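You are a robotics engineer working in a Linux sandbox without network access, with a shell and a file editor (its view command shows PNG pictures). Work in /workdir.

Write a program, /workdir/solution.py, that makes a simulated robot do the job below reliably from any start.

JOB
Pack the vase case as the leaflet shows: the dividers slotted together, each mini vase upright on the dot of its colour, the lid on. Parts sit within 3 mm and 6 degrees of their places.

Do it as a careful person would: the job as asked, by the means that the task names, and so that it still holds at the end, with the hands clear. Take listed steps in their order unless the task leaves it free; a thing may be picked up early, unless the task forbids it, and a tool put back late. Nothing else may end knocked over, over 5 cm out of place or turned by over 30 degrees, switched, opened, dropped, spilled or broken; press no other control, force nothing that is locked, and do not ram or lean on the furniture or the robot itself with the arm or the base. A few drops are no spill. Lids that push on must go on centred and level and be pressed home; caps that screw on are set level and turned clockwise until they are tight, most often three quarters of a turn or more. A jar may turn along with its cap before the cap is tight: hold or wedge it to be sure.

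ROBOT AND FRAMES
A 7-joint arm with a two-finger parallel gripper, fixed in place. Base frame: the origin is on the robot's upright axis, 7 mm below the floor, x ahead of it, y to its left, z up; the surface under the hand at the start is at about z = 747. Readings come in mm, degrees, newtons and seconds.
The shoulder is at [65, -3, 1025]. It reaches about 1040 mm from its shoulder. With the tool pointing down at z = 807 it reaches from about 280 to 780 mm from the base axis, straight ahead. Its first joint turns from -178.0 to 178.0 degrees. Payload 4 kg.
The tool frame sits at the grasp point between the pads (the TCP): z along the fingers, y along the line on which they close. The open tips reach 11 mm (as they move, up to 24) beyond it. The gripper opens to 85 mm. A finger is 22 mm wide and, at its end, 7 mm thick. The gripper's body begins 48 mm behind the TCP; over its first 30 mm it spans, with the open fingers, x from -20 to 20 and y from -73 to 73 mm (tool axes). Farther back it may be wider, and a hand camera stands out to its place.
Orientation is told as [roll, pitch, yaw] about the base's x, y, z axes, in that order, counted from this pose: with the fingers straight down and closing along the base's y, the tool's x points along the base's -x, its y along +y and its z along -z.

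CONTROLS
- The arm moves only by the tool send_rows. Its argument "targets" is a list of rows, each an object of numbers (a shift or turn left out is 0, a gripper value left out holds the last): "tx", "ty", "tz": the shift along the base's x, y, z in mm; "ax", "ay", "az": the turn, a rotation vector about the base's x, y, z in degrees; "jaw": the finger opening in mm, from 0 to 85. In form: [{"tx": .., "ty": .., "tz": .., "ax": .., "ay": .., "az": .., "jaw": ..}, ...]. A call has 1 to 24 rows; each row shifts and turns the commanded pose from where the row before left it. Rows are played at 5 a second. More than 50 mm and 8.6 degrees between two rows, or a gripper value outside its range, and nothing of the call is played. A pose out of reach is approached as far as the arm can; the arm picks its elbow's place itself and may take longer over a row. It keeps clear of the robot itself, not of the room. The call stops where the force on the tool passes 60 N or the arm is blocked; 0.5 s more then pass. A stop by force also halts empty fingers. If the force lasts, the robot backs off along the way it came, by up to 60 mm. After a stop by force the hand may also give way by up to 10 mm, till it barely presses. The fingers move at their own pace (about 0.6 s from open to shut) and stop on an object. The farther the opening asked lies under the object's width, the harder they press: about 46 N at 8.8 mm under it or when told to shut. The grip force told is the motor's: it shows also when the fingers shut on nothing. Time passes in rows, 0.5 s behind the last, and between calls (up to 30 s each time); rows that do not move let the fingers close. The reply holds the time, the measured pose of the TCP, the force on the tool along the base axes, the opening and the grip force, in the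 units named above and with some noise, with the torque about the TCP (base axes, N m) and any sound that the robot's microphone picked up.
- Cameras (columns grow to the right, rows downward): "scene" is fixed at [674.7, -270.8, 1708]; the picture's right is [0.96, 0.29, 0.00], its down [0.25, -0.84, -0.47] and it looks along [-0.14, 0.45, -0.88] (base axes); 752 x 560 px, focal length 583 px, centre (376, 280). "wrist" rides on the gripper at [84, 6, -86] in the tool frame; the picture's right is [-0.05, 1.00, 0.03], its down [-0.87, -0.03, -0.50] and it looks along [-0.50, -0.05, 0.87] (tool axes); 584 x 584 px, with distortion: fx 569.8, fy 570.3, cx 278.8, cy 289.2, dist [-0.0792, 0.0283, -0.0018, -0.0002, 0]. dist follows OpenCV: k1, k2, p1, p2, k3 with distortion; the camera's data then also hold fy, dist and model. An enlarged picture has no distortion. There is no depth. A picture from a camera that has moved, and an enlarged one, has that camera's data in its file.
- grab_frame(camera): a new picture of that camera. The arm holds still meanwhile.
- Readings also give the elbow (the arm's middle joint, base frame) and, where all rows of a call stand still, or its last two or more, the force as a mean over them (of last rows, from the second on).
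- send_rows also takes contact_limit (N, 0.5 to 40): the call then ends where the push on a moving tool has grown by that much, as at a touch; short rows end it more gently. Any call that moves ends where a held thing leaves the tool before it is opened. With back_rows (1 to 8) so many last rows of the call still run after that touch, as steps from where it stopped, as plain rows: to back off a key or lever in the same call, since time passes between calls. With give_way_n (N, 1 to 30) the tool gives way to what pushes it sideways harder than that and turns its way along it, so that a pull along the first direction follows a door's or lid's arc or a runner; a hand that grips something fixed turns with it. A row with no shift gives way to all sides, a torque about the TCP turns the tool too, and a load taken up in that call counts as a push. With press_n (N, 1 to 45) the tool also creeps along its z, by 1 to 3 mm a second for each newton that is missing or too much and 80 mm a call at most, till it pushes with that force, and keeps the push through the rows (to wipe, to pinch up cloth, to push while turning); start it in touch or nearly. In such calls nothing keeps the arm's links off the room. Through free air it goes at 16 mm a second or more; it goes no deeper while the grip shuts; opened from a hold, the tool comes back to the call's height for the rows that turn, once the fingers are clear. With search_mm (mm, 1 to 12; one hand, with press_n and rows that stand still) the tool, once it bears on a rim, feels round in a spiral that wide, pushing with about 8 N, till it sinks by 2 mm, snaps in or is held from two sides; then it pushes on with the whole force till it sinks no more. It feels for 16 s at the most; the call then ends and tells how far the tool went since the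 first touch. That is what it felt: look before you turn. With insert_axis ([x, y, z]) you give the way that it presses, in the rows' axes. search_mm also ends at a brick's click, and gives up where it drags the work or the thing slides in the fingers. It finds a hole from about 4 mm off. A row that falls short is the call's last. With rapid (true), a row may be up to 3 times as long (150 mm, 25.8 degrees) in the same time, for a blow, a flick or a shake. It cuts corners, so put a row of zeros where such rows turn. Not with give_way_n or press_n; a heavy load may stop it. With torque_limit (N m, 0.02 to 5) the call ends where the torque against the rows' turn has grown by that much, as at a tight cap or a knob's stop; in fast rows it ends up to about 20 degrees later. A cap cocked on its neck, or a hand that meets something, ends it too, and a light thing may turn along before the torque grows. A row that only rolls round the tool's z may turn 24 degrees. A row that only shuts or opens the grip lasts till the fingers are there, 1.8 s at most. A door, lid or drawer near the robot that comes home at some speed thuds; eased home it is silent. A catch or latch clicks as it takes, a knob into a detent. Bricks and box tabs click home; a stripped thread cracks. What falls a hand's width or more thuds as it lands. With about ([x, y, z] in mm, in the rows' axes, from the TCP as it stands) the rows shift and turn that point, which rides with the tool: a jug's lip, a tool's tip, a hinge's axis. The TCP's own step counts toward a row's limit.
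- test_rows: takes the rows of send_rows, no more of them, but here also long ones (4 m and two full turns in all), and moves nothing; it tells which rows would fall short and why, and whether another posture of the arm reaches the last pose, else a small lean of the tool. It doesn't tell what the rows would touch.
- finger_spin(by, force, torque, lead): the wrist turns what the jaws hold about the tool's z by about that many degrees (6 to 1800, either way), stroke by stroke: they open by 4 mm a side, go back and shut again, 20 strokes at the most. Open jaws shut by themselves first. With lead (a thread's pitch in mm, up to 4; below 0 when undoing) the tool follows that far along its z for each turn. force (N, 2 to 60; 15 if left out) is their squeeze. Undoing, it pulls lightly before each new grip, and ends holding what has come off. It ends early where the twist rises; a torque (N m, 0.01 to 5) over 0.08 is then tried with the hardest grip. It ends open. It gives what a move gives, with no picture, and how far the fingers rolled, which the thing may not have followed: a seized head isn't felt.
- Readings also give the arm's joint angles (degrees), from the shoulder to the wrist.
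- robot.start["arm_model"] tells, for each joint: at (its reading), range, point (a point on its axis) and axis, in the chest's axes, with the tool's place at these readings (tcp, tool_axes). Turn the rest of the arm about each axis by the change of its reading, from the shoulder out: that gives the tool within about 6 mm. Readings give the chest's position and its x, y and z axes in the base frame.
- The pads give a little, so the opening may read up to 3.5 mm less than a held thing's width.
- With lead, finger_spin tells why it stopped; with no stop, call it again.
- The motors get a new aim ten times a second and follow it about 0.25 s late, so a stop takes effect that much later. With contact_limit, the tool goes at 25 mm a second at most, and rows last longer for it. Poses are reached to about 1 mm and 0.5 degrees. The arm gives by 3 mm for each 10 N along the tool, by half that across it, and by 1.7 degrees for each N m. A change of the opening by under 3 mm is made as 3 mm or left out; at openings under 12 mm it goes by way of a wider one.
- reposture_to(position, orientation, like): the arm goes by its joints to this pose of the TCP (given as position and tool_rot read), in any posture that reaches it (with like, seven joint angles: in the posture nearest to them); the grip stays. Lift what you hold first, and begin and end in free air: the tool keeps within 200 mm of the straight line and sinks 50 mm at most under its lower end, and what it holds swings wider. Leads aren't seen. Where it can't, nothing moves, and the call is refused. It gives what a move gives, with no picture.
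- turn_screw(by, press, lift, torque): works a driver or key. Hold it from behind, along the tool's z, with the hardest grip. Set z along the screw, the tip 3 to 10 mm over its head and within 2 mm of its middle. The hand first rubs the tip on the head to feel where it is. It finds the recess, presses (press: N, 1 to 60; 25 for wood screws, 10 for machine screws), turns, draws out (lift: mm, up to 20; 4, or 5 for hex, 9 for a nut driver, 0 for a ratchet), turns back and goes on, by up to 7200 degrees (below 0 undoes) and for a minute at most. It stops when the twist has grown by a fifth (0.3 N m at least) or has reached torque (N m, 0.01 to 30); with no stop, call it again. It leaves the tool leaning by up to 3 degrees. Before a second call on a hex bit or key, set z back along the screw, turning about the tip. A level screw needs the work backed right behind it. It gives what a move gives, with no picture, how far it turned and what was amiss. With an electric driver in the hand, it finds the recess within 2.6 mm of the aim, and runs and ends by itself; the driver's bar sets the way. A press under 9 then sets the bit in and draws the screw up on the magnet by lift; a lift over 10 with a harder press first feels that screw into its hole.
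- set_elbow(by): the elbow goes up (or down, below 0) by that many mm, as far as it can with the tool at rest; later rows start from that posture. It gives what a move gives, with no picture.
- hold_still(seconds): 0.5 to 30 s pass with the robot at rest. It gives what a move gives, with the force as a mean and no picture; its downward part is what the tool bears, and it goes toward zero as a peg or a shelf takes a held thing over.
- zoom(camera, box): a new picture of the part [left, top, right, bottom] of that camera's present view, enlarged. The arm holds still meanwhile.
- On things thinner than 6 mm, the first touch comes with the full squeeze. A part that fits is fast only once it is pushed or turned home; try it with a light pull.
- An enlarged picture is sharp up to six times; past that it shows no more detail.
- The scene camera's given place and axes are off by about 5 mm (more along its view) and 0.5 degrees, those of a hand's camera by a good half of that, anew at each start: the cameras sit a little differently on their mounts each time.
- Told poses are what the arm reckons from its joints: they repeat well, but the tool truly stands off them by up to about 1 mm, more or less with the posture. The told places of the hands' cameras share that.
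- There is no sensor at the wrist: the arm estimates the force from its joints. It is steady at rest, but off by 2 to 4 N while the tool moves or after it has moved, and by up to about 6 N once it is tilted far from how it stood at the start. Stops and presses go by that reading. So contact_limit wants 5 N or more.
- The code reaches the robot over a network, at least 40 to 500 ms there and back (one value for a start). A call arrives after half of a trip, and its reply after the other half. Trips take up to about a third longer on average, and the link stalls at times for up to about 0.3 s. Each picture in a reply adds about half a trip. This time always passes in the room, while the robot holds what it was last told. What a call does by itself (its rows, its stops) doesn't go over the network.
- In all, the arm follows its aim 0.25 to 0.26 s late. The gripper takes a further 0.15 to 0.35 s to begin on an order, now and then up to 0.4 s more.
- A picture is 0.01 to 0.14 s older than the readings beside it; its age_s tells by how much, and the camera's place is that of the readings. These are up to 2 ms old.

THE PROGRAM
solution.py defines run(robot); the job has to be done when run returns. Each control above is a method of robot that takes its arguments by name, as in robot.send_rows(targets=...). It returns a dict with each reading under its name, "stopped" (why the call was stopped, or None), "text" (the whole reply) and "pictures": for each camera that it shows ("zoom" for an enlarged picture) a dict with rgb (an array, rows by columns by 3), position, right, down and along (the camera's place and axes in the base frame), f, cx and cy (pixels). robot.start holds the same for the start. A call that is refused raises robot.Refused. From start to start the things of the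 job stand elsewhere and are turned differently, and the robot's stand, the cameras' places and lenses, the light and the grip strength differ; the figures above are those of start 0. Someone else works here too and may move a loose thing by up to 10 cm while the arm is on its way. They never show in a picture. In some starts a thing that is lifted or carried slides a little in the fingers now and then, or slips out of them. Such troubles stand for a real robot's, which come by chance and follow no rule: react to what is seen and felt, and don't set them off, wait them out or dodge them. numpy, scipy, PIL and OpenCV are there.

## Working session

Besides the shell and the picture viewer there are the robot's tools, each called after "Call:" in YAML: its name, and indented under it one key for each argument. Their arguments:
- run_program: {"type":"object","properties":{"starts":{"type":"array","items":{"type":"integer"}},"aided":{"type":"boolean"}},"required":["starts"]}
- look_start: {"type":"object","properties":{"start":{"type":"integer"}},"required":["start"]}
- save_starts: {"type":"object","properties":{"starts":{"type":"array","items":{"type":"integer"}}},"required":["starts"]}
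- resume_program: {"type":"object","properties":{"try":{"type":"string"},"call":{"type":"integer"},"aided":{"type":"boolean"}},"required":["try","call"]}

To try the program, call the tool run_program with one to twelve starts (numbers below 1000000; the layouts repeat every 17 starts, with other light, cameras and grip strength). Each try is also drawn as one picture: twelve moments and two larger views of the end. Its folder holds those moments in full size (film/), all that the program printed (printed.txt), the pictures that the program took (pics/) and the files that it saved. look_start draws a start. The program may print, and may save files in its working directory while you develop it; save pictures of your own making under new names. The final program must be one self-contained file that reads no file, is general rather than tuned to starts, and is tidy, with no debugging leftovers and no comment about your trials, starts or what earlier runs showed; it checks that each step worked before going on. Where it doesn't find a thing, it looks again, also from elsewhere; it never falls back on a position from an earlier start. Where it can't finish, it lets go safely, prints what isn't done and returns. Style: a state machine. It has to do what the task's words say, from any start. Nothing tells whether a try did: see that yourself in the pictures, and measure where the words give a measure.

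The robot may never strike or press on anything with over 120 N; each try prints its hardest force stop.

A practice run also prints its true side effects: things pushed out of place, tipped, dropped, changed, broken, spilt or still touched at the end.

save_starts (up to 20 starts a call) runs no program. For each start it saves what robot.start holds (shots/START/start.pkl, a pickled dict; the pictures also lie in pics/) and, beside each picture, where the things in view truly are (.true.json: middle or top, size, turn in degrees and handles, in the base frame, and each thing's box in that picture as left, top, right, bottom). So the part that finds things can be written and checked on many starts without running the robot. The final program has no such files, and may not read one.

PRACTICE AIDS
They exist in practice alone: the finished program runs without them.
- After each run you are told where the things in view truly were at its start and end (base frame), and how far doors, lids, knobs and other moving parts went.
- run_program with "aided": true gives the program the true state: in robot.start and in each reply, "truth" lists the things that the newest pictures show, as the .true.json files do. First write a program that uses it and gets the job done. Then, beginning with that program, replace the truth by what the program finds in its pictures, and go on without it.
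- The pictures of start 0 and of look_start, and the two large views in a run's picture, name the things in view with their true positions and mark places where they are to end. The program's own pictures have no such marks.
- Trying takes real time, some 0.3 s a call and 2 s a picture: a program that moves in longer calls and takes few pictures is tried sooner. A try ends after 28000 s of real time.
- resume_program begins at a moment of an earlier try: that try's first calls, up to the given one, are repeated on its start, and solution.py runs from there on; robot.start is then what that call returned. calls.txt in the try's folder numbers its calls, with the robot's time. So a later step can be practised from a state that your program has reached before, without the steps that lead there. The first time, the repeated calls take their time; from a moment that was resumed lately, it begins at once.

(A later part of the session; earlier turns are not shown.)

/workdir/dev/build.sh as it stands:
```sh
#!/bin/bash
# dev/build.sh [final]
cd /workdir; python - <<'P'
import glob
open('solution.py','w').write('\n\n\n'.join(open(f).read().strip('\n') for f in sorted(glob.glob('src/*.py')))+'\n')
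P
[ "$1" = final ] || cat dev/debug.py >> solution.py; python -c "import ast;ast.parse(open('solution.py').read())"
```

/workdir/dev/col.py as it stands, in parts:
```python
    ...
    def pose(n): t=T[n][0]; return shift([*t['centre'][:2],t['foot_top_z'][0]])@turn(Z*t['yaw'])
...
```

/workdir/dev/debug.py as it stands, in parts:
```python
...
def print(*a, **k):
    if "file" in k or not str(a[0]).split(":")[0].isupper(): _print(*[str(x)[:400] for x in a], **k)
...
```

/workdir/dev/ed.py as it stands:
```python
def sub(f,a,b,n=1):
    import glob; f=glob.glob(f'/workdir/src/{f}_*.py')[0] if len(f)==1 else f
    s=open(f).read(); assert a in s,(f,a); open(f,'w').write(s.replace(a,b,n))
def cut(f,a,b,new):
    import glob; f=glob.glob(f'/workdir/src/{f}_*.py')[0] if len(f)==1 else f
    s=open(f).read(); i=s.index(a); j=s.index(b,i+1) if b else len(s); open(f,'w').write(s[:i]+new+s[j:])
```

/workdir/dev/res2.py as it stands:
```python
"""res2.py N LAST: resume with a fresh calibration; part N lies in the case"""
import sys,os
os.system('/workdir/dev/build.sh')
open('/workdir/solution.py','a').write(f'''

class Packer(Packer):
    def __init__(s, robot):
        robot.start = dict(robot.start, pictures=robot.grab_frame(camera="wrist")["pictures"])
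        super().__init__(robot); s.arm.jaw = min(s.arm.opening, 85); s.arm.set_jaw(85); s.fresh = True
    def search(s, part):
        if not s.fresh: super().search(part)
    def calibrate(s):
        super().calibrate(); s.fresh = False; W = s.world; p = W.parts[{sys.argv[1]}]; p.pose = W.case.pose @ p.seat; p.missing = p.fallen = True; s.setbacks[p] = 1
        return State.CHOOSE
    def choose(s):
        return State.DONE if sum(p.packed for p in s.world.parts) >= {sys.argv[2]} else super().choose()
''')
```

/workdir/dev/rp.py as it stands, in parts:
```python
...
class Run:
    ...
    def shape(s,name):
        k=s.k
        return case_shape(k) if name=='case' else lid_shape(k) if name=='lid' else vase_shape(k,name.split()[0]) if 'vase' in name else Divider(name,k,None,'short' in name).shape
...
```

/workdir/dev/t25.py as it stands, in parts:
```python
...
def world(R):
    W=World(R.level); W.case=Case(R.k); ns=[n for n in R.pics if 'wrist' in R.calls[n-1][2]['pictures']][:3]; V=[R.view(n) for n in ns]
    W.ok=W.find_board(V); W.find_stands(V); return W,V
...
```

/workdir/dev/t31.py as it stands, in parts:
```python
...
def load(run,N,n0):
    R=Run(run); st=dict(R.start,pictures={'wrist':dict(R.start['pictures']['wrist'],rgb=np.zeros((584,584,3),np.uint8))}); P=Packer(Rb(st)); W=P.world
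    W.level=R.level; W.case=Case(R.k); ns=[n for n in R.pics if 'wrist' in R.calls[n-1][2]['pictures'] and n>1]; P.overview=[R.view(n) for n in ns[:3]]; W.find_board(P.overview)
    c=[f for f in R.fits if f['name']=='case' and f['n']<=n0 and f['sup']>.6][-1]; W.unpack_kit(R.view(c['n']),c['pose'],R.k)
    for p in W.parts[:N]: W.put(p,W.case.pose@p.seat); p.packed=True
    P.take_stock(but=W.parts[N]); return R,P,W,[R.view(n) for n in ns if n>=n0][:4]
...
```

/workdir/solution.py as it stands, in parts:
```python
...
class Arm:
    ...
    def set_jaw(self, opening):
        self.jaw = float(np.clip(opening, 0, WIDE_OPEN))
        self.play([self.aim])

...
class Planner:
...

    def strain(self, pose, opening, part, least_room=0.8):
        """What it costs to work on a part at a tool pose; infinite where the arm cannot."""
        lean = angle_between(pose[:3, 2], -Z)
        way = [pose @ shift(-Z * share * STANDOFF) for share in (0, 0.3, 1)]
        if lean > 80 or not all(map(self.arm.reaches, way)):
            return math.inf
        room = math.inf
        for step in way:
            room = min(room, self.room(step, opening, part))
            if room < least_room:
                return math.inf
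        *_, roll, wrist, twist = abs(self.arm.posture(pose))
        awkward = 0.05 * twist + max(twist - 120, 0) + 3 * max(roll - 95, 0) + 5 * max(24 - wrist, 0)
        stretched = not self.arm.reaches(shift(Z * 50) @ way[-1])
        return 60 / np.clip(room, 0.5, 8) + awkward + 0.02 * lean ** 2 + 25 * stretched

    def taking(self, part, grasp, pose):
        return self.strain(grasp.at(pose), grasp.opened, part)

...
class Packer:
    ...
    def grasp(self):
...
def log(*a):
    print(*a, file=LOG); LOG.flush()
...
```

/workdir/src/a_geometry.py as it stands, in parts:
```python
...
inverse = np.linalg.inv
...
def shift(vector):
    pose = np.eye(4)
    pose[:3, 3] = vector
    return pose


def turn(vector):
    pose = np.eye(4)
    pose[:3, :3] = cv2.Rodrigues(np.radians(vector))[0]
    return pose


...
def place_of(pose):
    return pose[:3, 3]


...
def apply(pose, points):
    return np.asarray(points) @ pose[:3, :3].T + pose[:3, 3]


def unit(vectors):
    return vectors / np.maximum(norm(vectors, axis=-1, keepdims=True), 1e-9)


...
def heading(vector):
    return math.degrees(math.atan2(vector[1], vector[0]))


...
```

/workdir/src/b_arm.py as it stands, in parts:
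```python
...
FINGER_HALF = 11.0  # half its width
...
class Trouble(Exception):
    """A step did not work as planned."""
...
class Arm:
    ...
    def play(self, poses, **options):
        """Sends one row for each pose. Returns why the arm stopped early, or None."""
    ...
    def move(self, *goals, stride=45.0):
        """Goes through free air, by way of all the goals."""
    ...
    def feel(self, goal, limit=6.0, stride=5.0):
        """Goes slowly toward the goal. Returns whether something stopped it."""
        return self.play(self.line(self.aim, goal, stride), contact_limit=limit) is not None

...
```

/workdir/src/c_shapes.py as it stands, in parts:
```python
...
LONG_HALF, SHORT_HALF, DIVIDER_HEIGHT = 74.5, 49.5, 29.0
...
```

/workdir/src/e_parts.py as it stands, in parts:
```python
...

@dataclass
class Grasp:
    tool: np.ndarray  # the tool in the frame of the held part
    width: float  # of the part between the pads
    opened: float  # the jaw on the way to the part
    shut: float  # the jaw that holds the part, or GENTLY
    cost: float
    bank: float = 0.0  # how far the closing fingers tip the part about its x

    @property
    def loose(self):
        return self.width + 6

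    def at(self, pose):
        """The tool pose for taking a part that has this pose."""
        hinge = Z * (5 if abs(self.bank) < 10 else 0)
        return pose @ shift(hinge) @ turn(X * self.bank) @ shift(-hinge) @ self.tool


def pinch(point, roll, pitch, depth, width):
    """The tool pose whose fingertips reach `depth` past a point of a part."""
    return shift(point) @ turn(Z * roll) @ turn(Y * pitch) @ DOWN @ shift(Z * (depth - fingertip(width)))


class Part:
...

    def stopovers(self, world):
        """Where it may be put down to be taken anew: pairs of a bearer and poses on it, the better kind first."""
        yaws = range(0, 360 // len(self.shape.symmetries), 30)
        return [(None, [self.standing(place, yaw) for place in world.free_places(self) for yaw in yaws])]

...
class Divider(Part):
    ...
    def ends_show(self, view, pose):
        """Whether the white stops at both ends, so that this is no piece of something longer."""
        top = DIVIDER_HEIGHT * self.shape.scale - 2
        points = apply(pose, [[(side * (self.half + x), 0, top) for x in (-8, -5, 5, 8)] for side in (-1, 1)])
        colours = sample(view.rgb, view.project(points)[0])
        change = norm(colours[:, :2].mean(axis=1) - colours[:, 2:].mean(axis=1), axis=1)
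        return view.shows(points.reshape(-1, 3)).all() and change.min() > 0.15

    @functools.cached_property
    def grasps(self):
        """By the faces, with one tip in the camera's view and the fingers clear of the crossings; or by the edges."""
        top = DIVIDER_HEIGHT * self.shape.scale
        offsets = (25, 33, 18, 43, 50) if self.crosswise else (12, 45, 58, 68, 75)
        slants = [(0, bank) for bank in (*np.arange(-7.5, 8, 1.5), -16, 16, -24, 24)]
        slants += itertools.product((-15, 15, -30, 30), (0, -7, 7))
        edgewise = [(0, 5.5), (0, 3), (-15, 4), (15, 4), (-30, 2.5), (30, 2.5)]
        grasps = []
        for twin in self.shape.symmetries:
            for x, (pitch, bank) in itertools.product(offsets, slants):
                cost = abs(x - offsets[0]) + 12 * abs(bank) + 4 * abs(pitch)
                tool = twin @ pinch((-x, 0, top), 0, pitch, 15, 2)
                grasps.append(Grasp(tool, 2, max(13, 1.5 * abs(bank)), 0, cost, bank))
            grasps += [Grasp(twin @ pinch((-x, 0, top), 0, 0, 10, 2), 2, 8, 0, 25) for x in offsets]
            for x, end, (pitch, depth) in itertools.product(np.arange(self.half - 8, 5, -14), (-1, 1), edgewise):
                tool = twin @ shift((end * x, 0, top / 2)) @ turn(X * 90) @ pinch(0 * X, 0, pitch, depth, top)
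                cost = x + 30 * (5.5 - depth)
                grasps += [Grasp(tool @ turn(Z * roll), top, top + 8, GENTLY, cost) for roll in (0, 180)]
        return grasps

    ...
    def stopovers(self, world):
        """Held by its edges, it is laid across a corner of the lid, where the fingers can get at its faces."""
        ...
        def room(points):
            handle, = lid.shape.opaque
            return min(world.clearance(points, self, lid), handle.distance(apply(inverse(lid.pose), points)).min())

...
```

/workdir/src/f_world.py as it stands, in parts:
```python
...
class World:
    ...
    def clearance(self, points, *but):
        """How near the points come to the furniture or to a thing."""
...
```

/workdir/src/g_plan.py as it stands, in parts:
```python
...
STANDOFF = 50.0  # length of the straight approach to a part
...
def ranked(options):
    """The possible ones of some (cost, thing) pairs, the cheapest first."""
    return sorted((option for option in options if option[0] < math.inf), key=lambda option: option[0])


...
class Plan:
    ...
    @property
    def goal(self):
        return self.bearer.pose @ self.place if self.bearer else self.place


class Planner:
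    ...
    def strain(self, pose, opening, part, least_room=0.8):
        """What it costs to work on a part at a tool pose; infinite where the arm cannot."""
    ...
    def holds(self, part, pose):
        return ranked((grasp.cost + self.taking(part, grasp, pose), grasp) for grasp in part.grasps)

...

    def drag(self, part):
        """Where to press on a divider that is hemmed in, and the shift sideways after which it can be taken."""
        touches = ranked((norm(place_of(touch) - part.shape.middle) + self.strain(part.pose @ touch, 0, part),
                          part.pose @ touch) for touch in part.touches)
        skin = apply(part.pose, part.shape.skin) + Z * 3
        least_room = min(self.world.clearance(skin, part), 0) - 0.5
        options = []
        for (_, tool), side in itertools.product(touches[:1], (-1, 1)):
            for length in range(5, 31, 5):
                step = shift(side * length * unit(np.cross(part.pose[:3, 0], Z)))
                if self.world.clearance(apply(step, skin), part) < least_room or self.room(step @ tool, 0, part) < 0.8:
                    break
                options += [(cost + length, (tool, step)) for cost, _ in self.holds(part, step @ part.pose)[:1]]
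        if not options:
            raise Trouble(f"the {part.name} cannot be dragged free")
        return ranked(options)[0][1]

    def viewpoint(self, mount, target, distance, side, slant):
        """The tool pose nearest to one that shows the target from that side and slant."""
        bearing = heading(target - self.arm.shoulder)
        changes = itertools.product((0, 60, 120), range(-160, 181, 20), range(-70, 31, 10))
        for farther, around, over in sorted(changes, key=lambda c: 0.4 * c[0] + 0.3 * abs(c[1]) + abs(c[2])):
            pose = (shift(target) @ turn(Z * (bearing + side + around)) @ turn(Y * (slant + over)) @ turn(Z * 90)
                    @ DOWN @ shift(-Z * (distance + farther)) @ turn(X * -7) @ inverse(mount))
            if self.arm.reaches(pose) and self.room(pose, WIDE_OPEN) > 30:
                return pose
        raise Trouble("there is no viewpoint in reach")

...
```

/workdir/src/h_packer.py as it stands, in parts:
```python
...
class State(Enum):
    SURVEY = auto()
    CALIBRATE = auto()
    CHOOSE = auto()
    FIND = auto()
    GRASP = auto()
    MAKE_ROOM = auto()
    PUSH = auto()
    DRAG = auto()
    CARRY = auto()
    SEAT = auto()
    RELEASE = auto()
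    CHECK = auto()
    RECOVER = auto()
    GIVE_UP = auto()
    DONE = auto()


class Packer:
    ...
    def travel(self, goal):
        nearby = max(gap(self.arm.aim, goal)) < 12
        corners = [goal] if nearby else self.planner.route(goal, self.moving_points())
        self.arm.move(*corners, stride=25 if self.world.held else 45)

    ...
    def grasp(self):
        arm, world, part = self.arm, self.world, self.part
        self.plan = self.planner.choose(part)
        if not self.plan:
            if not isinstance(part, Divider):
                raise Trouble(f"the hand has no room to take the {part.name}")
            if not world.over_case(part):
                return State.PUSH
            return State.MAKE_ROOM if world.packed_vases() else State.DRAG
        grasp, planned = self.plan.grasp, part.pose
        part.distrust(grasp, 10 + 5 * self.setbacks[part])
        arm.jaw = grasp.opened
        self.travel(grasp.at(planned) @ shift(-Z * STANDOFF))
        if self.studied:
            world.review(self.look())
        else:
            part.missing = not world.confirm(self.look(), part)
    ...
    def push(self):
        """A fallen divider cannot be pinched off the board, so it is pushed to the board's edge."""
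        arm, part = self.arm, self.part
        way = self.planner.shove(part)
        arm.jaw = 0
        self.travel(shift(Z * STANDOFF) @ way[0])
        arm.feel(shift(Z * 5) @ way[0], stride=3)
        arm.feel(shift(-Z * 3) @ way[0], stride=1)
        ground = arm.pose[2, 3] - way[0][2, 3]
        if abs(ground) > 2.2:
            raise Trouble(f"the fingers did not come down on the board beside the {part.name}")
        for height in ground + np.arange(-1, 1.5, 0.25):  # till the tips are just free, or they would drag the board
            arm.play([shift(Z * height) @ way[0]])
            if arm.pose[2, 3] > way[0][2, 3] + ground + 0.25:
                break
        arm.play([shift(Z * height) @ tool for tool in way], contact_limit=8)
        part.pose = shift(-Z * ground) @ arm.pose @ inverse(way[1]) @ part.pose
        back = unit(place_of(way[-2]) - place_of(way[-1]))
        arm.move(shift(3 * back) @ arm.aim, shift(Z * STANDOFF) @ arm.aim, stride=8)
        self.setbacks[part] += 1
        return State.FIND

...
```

```bash
cd /workdir/dev; cat > /tmp/e.py <<'EOF'
from ed import *
cut('e','''    @functools.cached_property
    def touches''','''    def stopovers(self, world):''','')
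cut('g','    def drag(self','    def viewpoint(self','''    def swivel(self, part):
        """The tool's way that pushes a raised end of a fallen divider sideways, till there is room to take it."""
        ends = apply(part.pose, part.shape.middle + np.outer((-1, 1), X * part.half))
        beside = DIVIDER_HEIGHT * part.shape.scale / 2 + FINGER_HALF
        skin = apply(part.pose, part.shape.skin) + Z * 3
        least_room = min(self.world.clearance(skin, part), 0) - 1
        options = []
        for (pivot, end), side in itertools.product((ends, ends[::-1]), (-1, 1)):
            frame = shift(end) @ turn(Z * heading(end - pivot))
            angles = side * np.degrees(np.arange(-5, 31, 5) / (2 * part.half))
            turns = [shift(pivot) @ turn(Z * angle) @ shift(-pivot) for angle in angles]
            tools = [(x - 4 * depth, frame @ pinch((x, -side * beside, 0), roll, 0, depth, 0))
                     for x in (-4, 0, 3, 5) for depth in (4, 2, 0) for roll in (-90, 90)]
            tools = ranked((cost + self.strain(turns[0] @ tool, 0, part), tool) for cost, tool in tools)
            for count, turned in enumerate(turns, 1):
                tools = [(cost, tool) for cost, tool in tools if self.room(turned @ tool, 0, part) > 0.8]
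                if count > 2 and tools and self.world.clearance(apply(turned, skin), part) > least_room:
                    cost, tool = tools[0]
                    way = [step @ tool for step in turns[:count]]
                    options += [(cost + count + hold, way) for hold, _ in self.holds(part, turned @ part.pose)[:1]]
        if not options:
            raise Trouble(f"the {part.name} cannot be pushed free")
        return ranked(options)[0][1]

''')
sub('h','    DRAG = auto()','    SWIVEL = auto()')
sub('h','State.DRAG','State.SWIVEL')
cut('h','''        arm.play([shift(Z * height) @ tool for tool in way], contact_limit=8)''','''    def goal(self):''','''        self.push_along([shift(Z * height) @ tool for tool in way])
        return State.FIND

    def swivel(self):
        """A divider that has fallen against a wall of the case is pushed away from it by its raised end."""
        way = self.planner.swivel(self.part)
        self.arm.jaw = 0
        self.travel(shift(Z * STANDOFF) @ way[0])
        if self.arm.feel(way[0], stride=2):
            raise Trouble(f"the fingers did not come down beside the {self.part.name}")
        self.push_along(way)
        return State.FIND

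    def push_along(self, way):
        """The fingers meet the part at the second pose of the way."""
        arm, part = self.arm, self.part
        arm.play(way, contact_limit=8)
        part.pose = arm.aim @ inverse(way[1]) @ part.pose
        back = unit(place_of(way[-2]) - place_of(way[-1]))
        arm.move(shift(3 * back) @ arm.aim, shift(Z * STANDOFF) @ arm.aim, stride=8)
        self.setbacks[part] += 1

''')
EOF
PYTHONPATH=. python /tmp/e.py; python res2.py 0 1; cat > tt.py <<'P'
import pickle,sys,glob
st,calls=pickle.load(open(glob.glob('/workdir/runs/'+sys.argv[1]+'*')[0]+'/calls.pkl','rb')); last=None; out=[]
for i,c in enumerate(calls):
    if isinstance(c[2],dict) and c[2].get('truth') and c[0]=='grab_frame':
        T={t['name']:t for t in c[2]['truth']}
        if 'vase case' in T and 'long divider' in T:
            k=([round(x) for x in T['vase case']['centre'][:2]],[round(x) for x in T['long divider']['centre']],round(T['long divider']['yaw']))
            if k!=last: out.append(f"{i+1} {k}"); last=k
print('; '.join(out[:14]))
P
```

```text
(no output)
```

Call:
resume_program:
  try: "059_start5000"
  call: 94
  aided: true

```text
start 5000: the program ran to its end; ended at 654 s after 216 calls; force stops 0; side effects: none; picture: runs/061_start5000/film.png
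truly, at the start (base frame, mm): vase case middle [436.0, 296.0, 770.0], turned -132.0 degrees; long divider middle [519.0, 372.0, 768.0], turned 132.0 degrees; short divider middle [359.0, 503.0, 768.0], turned 132.0 degrees; short divider middle [385.0, 515.0, 768.0], turned 137.0 degrees; red mini vase middle [768.0, 20.0, 766.0], turned -120.0 degrees; orange mini vase middle [625.0, -93.0, 772.0], turned -51.0 degrees; yellow mini vase middle [736.0, 128.0, 780.0], turned -62.0 degrees; green mini vase middle [544.0, -66.0, 775.0], turned -4.0 degrees; blue mini vase middle [369.0, 175.0, 780.0], turned -72.0 degrees; purple mini vase middle [622.0, 156.0, 780.0], turned -34.0 degrees; clear case lid middle [231.0, 479.0, 784.0], turned -23.0 degrees; blue project board middle [450.0, 310.0, 753.0], turned -48.0 degrees
truly, at the end (base frame, mm): vase case middle [436.0, 297.0, 770.0], turned -132.0 degrees; long divider middle [437.0, 297.0, 773.0], turned 47.0 degrees; short divider middle [360.0, 503.0, 768.0], turned 132.0 degrees; short divider middle [385.0, 515.0, 768.0], turned 137.0 degrees; red mini vase middle [768.0, 20.0, 766.0], turned -120.0 degrees; orange mini vase middle [625.0, -93.0, 772.0], turned -51.0 degrees; yellow mini vase middle [736.0, 128.0, 780.0], turned -62.0 degrees; green mini vase middle [544.0, -66.0, 775.0], turned -4.0 degrees; blue mini vase middle [369.0, 175.0, 780.0], turned -72.0 degrees; purple mini vase middle [622.0, 156.0, 780.0], turned -34.0 degrees; clear case lid middle [231.0, 479.0, 784.0], turned -23.0 degrees; blue project board middle [450.0, 310.0, 753.0], turned -48.0 degrees; vase case leaflet middle [674.0, 520.0, 878.0], turned -46.0 degrees
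```

```bash
cd /workdir; python dev/summ.py 061 | cut -c1-400; python dev/tt.py 061;  grep "^SWIV\|^PUSH\|^  = long\|^  plan\|TROUBLE" runs/061_start5000/log.txt | sed 's/  */ /g; s/\([0-9]\.[0-9]\)[0-9]*/\1/g' | cut -c1-110 | head -24; cat dev/x4.py | cut -c1-200 | head -20
```

```text
061_start5000 NOT DONE   
1 ([436, 296], [452, 264, 774], -132); 46 ([436, 296], [451, 266, 774], -134); 69 ([436, 296], [452, 268, 774], -135); 84 ([436, 296], [453, 268, 774], -135); 99 ([436, 296], [450, 275, 774], -140); 165 ([436, 296], [274, 418, 830], -138); 173 ([436, 296], [273, 418, 798], -137); 198 ([436, 296], [450, 277, 807], 47); 204 ([436, 296], [436, 296, 807], 47); 207 ([436, 296], [437, 296, 774], 47); 214 ([436, 297], [437, 297, 773], 47)
 = long divider [441.3 273.3 774.5] ERR [-0.5 -0.2 -0.4] yaw -0.4 lean 94.2/90
SWIVEL long divider cpu 25
 = long divider [441.0 276.4 774.9] ERR [-0.1 0.5 -0.1] yaw -0.3 lean 94.4/90
SWIVEL long divider cpu 41
 = long divider [441.4 277.8 774.0] ERR [-0.6 -0.0 -0.6] yaw 0.4 lean 92.9/90
SWIVEL long divider cpu 56
 = long divider [442.6 278.2 774.1] ERR [-0.6 0.1 -0.6] yaw -0.4 lean 93.5/89
SWIVEL long divider cpu 71
 = long divider [440.4 285.4 773.6] ERR [-0.5 -0.2 0.2] yaw -0.3 lean 87.4/89
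 plan [-49.9 18.3 14. ] pitch 90 w 28.0 bank 0.0 False [264.9 428.5 796.6]
 = long divider [264.2 428.2 829.8] ERR [-0.3 -0.1 -0.1] yaw 0.2 lean 90.3/91
 = long divider [263.4 428.9 795.3] ERR [ -1.1 0.6 -34.6] yaw 0.2 lean 90.1/91
 = long divider [262.5 428.9 796.7 ] ERR [-0.9 0.6 -0.3] yaw -0.5 lean 86.2/90
 plan [45. -0. 37.3] pitch 0 w 2.0 bank 16 True [435.6 296.3 758.3]
 = long divider [435.5 297.1 793.1 ] ERR [-0.4 1.1 0.1] yaw 0.5 lean 0.1/1
 = long divider [436.2 296.4 758.3 ] ERR [-0.7 -0.6 -0.6] yaw 0.5 lean 0.1/0

def run(robot):
    arm=Arm(robot); O=open('o.txt','w')
    def truth():
        T=robot.grab_frame(camera="wrist")["truth"]+robot.grab_frame(camera="scene")["truth"]; return [t for t in T if 'divider' in t['name'] and t['tilt']>30][0]
    G=746.7; arm.jaw=3; t=truth(); c=np.array(t['centre']); yaw=t['yaw']%180; sgn=-1
    for roll,jaw,press,pitch in [(0,10,.8,0)]*4+[(0,0,.8,0)]*4+[(90,0,.8,0)]*2+[(0,10,1.4,0)]*2:
        n=apply(turn(Z*yaw),X)*sgn; T=shift(c*[1,1,0]-n*66+Z*(G+fingertip(jaw)))@turn(Z*(yaw+roll))@DOWN
        arm.jaw=jaw; arm.move(shift(Z*70)@T); arm.move(shift(Z*8)@T,stride=8); st=arm.feel(shift(-Z*3)@T,stride=1); z0=arm.pose[2,3]
        s=f"roll{roll} jaw{jaw} press{press} z0 {z0-T[2,3]:.1f}:"; T[2,3]=z0-press; r=arm.play([T])
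        for d in (35,):
            r=arm.play(arm.line(arm.aim,shift(n*d)@T,10),contact_limit=9); s+=f" dz{arm.pose[2,3]-z0:.1f} F{-arm.force@n:.0f},{arm.force[2]:.0f} {(r or '')[18:32]}|"
        up=shift(Z*110)@arm.aim; r=arm.play(arm.line(arm.aim,up,15)); arm.move(up); t=truth(); c2=np.array(t['centre'])
        _print(s,(r or '')[18:32],'moved',round((c2-c)@n,1),t['yaw'],file=O,flush=True); c=c2; yaw=t['yaw']%180; sgn=-sgn
```

```bash
cd /workdir/dev; cat > /tmp/e.py <<'EOF'
from ed import *
sub('e','''    bank: float = 0.0  # how far the closing fingers tip the part about its x
''','''    bank: float = 0.0  # how far the closing fingers tip the part about its x
    room: float = LEAST_ROOM  # that the hand needs on its way
''')
sub('e','''

@dataclass
class Grasp:''','''LEAST_ROOM = 0.8  # between the hand and what it must not touch


@dataclass
class Grasp:''')
sub('e','''GENTLY, cost) for roll in (0, 180)]''','''GENTLY, cost, room=1.8) for roll in (0, 180)]''')
sub('g','least_room=0.8','least_room=LEAST_ROOM')
sub('g','grasp.at(pose), grasp.opened, part)','grasp.at(pose), grasp.opened, part, grasp.room)')
sub('g','0, part) > 0.8]','0, part) > LEAST_ROOM]')
sub('g','np.arange(-5, 31, 5) / (2','np.arange(-5, 26, 5) / (2')
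sub('g','''options += [(cost + count + hold, way) for hold, _ in self.holds(part, turned @ part.pose)[:1]]''','''options += [(cost + hold - 3 * count, way) for hold, _ in self.holds(part, turned @ part.pose)[:1]]''')
EOF
PYTHONPATH=. python /tmp/e.py; sed -n 1,8p ../src/e_parts.py; awk 'length>120{print substr(FILENAME,8,1)":"FNR}' ../src/*.py; ./build.sh; cat > x6.py <<'P'

class Packer(Packer):
    def choose(self):
        if all(p.packed for p in self.world.parts[:3]): log('CHOOSE lid'); return State.DONE
        return super().choose()
    def carry(self):
        part,arm,W=self.part,self.arm,self.world
        if not hasattr(self,'rng'): self.rng=np.random.default_rng(int(abs(W.case.pose[0,3])*1000)); self.victim=W.parts[self.rng.choice([0,0,1,2])]
        rng=self.rng
        if part is not self.victim: return super().carry()
        self.victim=None; jaw=arm.jaw
        self.travel(shift(W.case.pose[:3,:3]@[rng.uniform(-30,30),rng.uniform(-32,32),part.hover+rng.choice([0,0,15,35])])@self.goal()@turn(Z*rng.normal(0,6)))
        arm.set_jaw(12); arm.set_jaw(12); arm.move(shift(Z*25)@arm.aim); arm.set_jaw(jaw)
        log('DROP',part.name,len(self.robot.calls),place_of(arm.pose@self.in_hand))
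        raise Trouble(f"DROP {part.name}")
P
cat x6.py >> ../solution.py
```

```text
# ------------------------------------------------------------------- parts

GENTLY = None  # for what a firm grip would crush: the fingers shut only till they press
LEAST_ROOM = 0.8  # between the hand and what it must not touch


@dataclass
class Grasp:
```

Call:
run_program:
  starts: [400,402,404,406,408,410]
  aided: true

```text
start 400: the program ran to its end; ended at 386 s after 187 calls; force stops 0; side effects: none; picture: runs/062_start400/film.png
truly, at the start (base frame, mm): vase case middle [470.0, 264.0, 776.0], turned -131.0 degrees; long divider middle [605.0, 354.0, 774.0], turned 132.0 degrees; short divider middle [449.0, 503.0, 774.0], turned 130.0 degrees; short divider middle [489.0, 517.0, 774.0], turned 142.0 degrees; red mini vase middle [628.0, 145.0, 787.0], turned -21.0 degrees; orange mini vase middle [734.0, -47.0, 787.0], turned 121.0 degrees; yellow mini vase middle [601.0, -9.0, 787.0], turned 150.0 degrees; green mini vase middle [641.0, 77.0, 787.0], turned -7.0 degrees; blue mini vase middle [795.0, 113.0, 787.0], turned 100.0 degrees; purple mini vase middle [712.0, 301.0, 787.0], turned 20.0 degrees; clear case lid middle [333.0, 376.0, 791.0], turned -97.0 degrees
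truly, at the end (base frame, mm): vase case middle [469.0, 264.0, 776.0], turned -132.0 degrees; long divider middle [469.0, 263.0, 780.0], turned -132.0 degrees; short divider middle [486.0, 282.0, 780.0], turned -42.0 degrees; short divider middle [452.0, 244.0, 780.0], turned -41.0 degrees; red mini vase middle [628.0, 145.0, 787.0], turned -21.0 degrees; orange mini vase middle [734.0, -47.0, 787.0], turned 121.0 degrees; yellow mini vase middle [601.0, -9.0, 787.0], turned 150.0 degrees; green mini vase middle [641.0, 77.0, 787.0], turned -7.0 degrees; blue mini vase middle [795.0, 113.0, 787.0], turned 100.0 degrees; purple mini vase middle [712.0, 301.0, 787.0], turned 20.0 degrees; clear case lid middle [333.0, 376.0, 791.0], turned -97.0 degrees; blue project board middle [541.0, 295.0, 758.0], turned -50.0 degrees; vase case leaflet middle [842.0, 433.0, 883.0], turned -59.0 degrees

start 402: the program ran to its end; ended at 409 s after 224 calls; force stops 0; side effects: none; picture: runs/062_start402/film.png
truly, at the start (base frame, mm): vase case middle [487.0, 191.0, 768.0], turned 39.0 degrees; long divider middle [609.0, 300.0, 766.0], turned 129.0 degrees; short divider middle [446.0, 417.0, 766.0], turned 131.0 degrees; short divider middle [495.0, 454.0, 766.0], turned 127.0 degrees; red mini vase middle [838.0, 19.0, 778.0], turned -12.0 degrees; orange mini vase middle [801.0, 118.0, 778.0], turned -17.0 degrees; yellow mini vase middle [565.0, 53.0, 778.0], turned -19.0 degrees; green mini vase middle [735.0, -62.0, 778.0], turned -156.0 degrees; blue mini vase middle [700.0, 218.0, 778.0], turned -84.0 degrees; purple mini vase middle [627.0, 19.0, 778.0], turned 93.0 degrees; clear case lid middle [266.0, 422.0, 782.0], turned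 131.0 degrees; blue project board middle [537.0, 241.0, 752.0], turned -51.0 degrees; vase case leaflet middle [729.0, 473.0, 876.0], turned -44.0 degrees
truly, at the end (base frame, mm): vase case middle [481.0, 187.0, 768.0], turned 39.0 degrees; long divider middle [482.0, 187.0, 772.0], turned -141.0 degrees; short divider middle [463.0, 172.0, 772.0], turned -53.0 degrees; short divider middle [500.0, 202.0, 772.0], turned -51.0 degrees; red mini vase middle [838.0, 19.0, 778.0], turned -12.0 degrees; orange mini vase middle [801.0, 118.0, 778.0], turned -17.0 degrees; yellow mini vase middle [565.0, 53.0, 778.0], turned -19.0 degrees; green mini vase middle [735.0, -62.0, 778.0], turned -156.0 degrees; blue mini vase middle [700.0, 218.0, 778.0], turned -84.0 degrees; purple mini vase middle [627.0, 19.0, 778.0], turned 93.0 degrees; clear case lid middle [266.0, 422.0, 782.0], turned 131.0 degrees; blue project board middle [537.0, 241.0, 752.0], turned -51.0 degrees; vase case leaflet middle [729.0, 473.0, 876.0], turned -44.0 degrees

start 404: the program ran to its end; ended at 391 s after 185 calls; force stops 0; side effects: none; picture: runs/062_start404/film.png
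truly, at the start (base frame, mm): vase case middle [329.0, 328.0, 774.0], turned 84.0 degrees; long divider middle [446.0, 484.0, 772.0], turned 141.0 degrees; short divider middle [280.0, 604.0, 772.0], turned 140.0 degrees; short divider middle [294.0, 633.0, 772.0], turned 158.0 degrees; red mini vase middle [670.0, 376.0, 785.0], turned 111.0 degrees; orange mini vase middle [246.0, 454.0, 785.0], turned 139.0 degrees; yellow mini vase middle [532.0, 257.0, 785.0], turned -7.0 degrees; green mini vase middle [664.0, 104.0, 785.0], turned -40.0 degrees; blue mini vase middle [569.0, 84.0, 785.0], turned 87.0 degrees; purple mini vase middle [644.0, 204.0, 785.0], turned -117.0 degrees; clear case lid middle [128.0, 504.0, 789.0], turned 65.0 degrees; blue project board middle [404.0, 419.0, 757.0], turned -40.0 degrees
truly, at the end (base frame, mm): vase case middle [330.0, 329.0, 774.0], turned 84.0 degrees; long divider middle [329.0, 328.0, 778.0], turned 84.0 degrees; short divider middle [327.0, 303.0, 778.0], turned -6.0 degrees; short divider middle [332.0, 353.0, 778.0], turned 174.0 degrees; red mini vase middle [670.0, 376.0, 785.0], turned 111.0 degrees; orange mini vase middle [246.0, 454.0, 785.0], turned 139.0 degrees; yellow mini vase middle [532.0, 257.0, 785.0], turned -7.0 degrees; green mini vase middle [664.0, 104.0, 785.0], turned -40.0 degrees; blue mini vase middle [569.0, 84.0, 785.0], turned 87.0 degrees; purple mini vase middle [644.0, 204.0, 785.0], turned -117.0 degrees; clear case lid middle [128.0, 504.0, 789.0], turned 65.0 degrees; blue project board middle [404.0, 419.0, 757.0], turned -40.0 degrees; vase case leaflet middle [531.0, 699.0, 881.0], turned -44.0 degrees

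start 406: the program ran to its end; ended at 349 s after 192 calls; force stops 0; side effects: none; picture: runs/062_start406/film.png
truly, at the start (base frame, mm): vase case middle [467.0, 211.0, 769.0], turned -143.0 degrees; long divider middle [586.0, 325.0, 767.0], turned 136.0 degrees; short divider middle [387.0, 440.0, 767.0], turned 120.0 degrees; short divider middle [435.0, 476.0, 767.0], turned 142.0 degrees; red mini vase middle [632.0, 28.0, 780.0], turned 18.0 degrees; orange mini vase middle [727.0, 201.0, 780.0], turned -33.0 degrees; yellow mini vase middle [703.0, -112.0, 780.0], turned -101.0 degrees; green mini vase middle [813.0, 100.0, 780.0], turned -83.0 degrees; blue mini vase middle [768.0, 11.0, 780.0], turned -136.0 degrees; purple mini vase middle [681.0, 284.0, 780.0], turned 177.0 degrees; clear case lid middle [320.0, 359.0, 785.0], turned 142.0 degrees
truly, at the end (base frame, mm): vase case middle [467.0, 211.0, 769.0], turned -143.0 degrees; long divider middle [467.0, 211.0, 773.0], turned -144.0 degrees; short divider middle [446.0, 196.0, 773.0], turned -53.0 degrees; short divider middle [488.0, 226.0, 773.0], turned 127.0 degrees; red mini vase middle [632.0, 28.0, 780.0], turned 18.0 degrees; orange mini vase middle [727.0, 201.0, 780.0], turned -33.0 degrees; yellow mini vase middle [703.0, -112.0, 780.0], turned -101.0 degrees; green mini vase middle [813.0, 100.0, 780.0], turned -83.0 degrees; blue mini vase middle [768.0, 11.0, 780.0], turned -136.0 degrees; purple mini vase middle [681.0, 284.0, 780.0], turned 177.0 degrees; clear case lid middle [320.0, 359.0, 785.0], turned 142.0 degrees; blue project board middle [517.0, 253.0, 752.0], turned -44.0 degrees; vase case leaflet middle [731.0, 490.0, 876.0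], turned -33.0 degrees

start 408: the program ran to its end; ended at 519 s after 237 calls; force stops 0; side effects: none; picture: runs/062_start408/film.png
truly, at the start (base frame, mm): vase case middle [475.0, 169.0, 772.0], turned -155.0 degrees; long divider middle [606.0, 319.0, 770.0], turned 131.0 degrees; short divider middle [444.0, 452.0, 770.0], turned 117.0 degrees; short divider middle [495.0, 483.0, 770.0], turned 146.0 degrees; red mini vase middle [715.0, 19.0, 783.0], turned -30.0 degrees; orange mini vase middle [775.0, 183.0, 783.0], turned -117.0 degrees; yellow mini vase middle [601.0, -50.0, 783.0], turned 179.0 degrees; green mini vase middle [612.0, 54.0, 783.0], turned -64.0 degrees; blue mini vase middle [822.0, 112.0, 783.0], turned 175.0 degrees; purple mini vase middle [604.0, 125.0, 783.0], turned -69.0 degrees; clear case lid middle [287.0, 450.0, 787.0], turned 124.0 degrees; blue project board middle [545.0, 268.0, 756.0], turned -51.0 degrees
truly, at the end (base frame, mm): vase case middle [474.0, 169.0, 772.0], turned -155.0 degrees; long divider middle [475.0, 169.0, 776.0], turned -155.0 degrees; short divider middle [498.0, 179.0, 776.0], turned -65.0 degrees; short divider middle [452.0, 158.0, 776.0], turned 115.0 degrees; red mini vase middle [715.0, 19.0, 783.0], turned -30.0 degrees; orange mini vase middle [775.0, 183.0, 783.0], turned -117.0 degrees; yellow mini vase middle [601.0, -50.0, 783.0], turned 179.0 degrees; green mini vase middle [612.0, 54.0, 783.0], turned -64.0 degrees; blue mini vase middle [822.0, 112.0, 783.0], turned 175.0 degrees; purple mini vase middle [604.0, 125.0, 783.0], turned -69.0 degrees; clear case lid middle [287.0, 450.0, 787.0], turned 124.0 degrees; blue project board middle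 [545.0, 268.0, 756.0], turned -51.0 degrees; vase case leaflet middle [787.0, 478.0, 880.0], turned -37.0 degrees

start 410: the program ran to its end; ended at 358 s after 193 calls; force stops 0; side effects: none; picture: runs/062_start410/film.png
truly, at the start (base frame, mm): vase case middle [436.0, 296.0, 770.0], turned -132.0 degrees; long divider middle [519.0, 372.0, 768.0], turned 132.0 degrees; short divider middle [359.0, 503.0, 768.0], turned 132.0 degrees; short divider middle [385.0, 515.0, 768.0], turned 137.0 degrees; red mini vase middle [770.0, 20.0, 766.0], turned -129.0 degrees; orange mini vase middle [625.0, -93.0, 772.0], turned -51.0 degrees; yellow mini vase middle [736.0, 128.0, 780.0], turned -62.0 degrees; green mini vase middle [543.0, -66.0, 775.0], turned -4.0 degrees; blue mini vase middle [369.0, 175.0, 780.0], turned -72.0 degrees; purple mini vase middle [622.0, 156.0, 780.0], turned -34.0 degrees; clear case lid middle [231.0, 479.0, 784.0], turned -23.0 degrees; blue project board middle [450.0, 310.0, 753.0], turned -48.0 degrees
truly, at the end (base frame, mm): vase case middle [435.0, 297.0, 770.0], turned -133.0 degrees; long divider middle [436.0, 297.0, 773.0], turned -132.0 degrees; short divider middle [420.0, 280.0, 773.0], turned -42.0 degrees; short divider middle [452.0, 315.0, 773.0], turned -43.0 degrees; red mini vase middle [770.0, 20.0, 766.0], turned -129.0 degrees; orange mini vase middle [625.0, -93.0, 772.0], turned -51.0 degrees; yellow mini vase middle [736.0, 128.0, 780.0], turned -62.0 degrees; green mini vase middle [543.0, -66.0, 775.0], turned -4.0 degrees; blue mini vase middle [369.0, 175.0, 780.0], turned -72.0 degrees; purple mini vase middle [622.0, 156.0, 780.0], turned -34.0 degrees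; clear case lid middle [231.0, 479.0, 784.0], turned -23.0 degrees; blue project board middle [450.0, 310.0, 753.0], turned -48.0 degrees; vase case leaflet middle [674.0, 520.0, 878.0], turned -46.0 degrees
```

```bash
cd /workdir; dev/build.sh final; python dev/summ.py 062 | grep -v slides | cut -c1-420; grep -c "^SWIVEL" runs/062*/log.txt | cut -c10- | tr '\n' ' '
```

```text
062_start400 lid   #84 carry:DROP first short; #94 check:first short does not sit right
062_start402 lid   #84 carry:DROP first short; #94 check:first short does not sit right; #190 check:second short does not sit right
062_start404 lid   #84 carry:DROP first short; #94 check:first short does not sit right
062_start406 lid   #55 carry:DROP long; #65 check:long does not sit right
062_start408 lid   #48 carry:DROP long; #59 check:long does not sit right; #118 grasp:fingers met something on their way to long
062_start410 lid   #92 carry:DROP first short; #102 check:first short does not sit right
start400/log.txt:0 start402/log.txt:0 start404/log.txt:0 start406/log.txt:0 start408/log.txt:0 start410/log.txt:0 
```

```bash
cd /workdir && dev/build.sh final && wc solution.py && python -c "import solution" && head -60 solution.py
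```

```text
  2265  13856 113572 solution.py
"""Packs the vase case: long divider, short dividers, six vases, lid.

Every part is found by fitting a model of its edges to pictures of the wrist
camera. A state machine (Packer) takes each part through find, grasp, carry,
seat, release and check; a step that fails leads by way of recover back to the
search for the part. Units are mm, degrees and newtons; poses are 4 x 4 matrices
in the base frame.
"""
import collections
import contextlib
import copy
import functools
import heapq
import itertools
import math
from dataclasses import dataclass, replace
from enum import Enum, auto

import cv2
import numpy as np
from scipy import ndimage
from scipy.optimize import least_squares, linear_sum_assignment
from scipy.spatial import ConvexHull
from scipy.spatial.transform import Rotation

VASE_ORDER = ("yellow", "orange", "red", "purple", "blue", "green")  # steps 4 and 5 of the leaflet
TABLE_HEIGHT = 747.0  # as the job gives it; good for the first looks only

# ---------------------------------------------------------------- geometry

X, Y, Z = np.eye(3)
DOWN = np.diag([-1.0, 1.0, -1.0, 1.0])  # the tool at roll = pitch = yaw = 0
inverse = np.linalg.inv
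norm = np.linalg.norm


def shift(vector):
    pose = np.eye(4)
    pose[:3, 3] = vector
    return pose


def turn(vector):
    pose = np.eye(4)
    pose[:3, :3] = cv2.Rodrigues(np.radians(vector))[0]
    return pose


def displacement(six):
    return shift(six[:3]) @ turn(six[3:6])


def place_of(pose):
    return pose[:3, 3]


def attitude_of(pose):
    return shift(-place_of(pose)) @ pose
```

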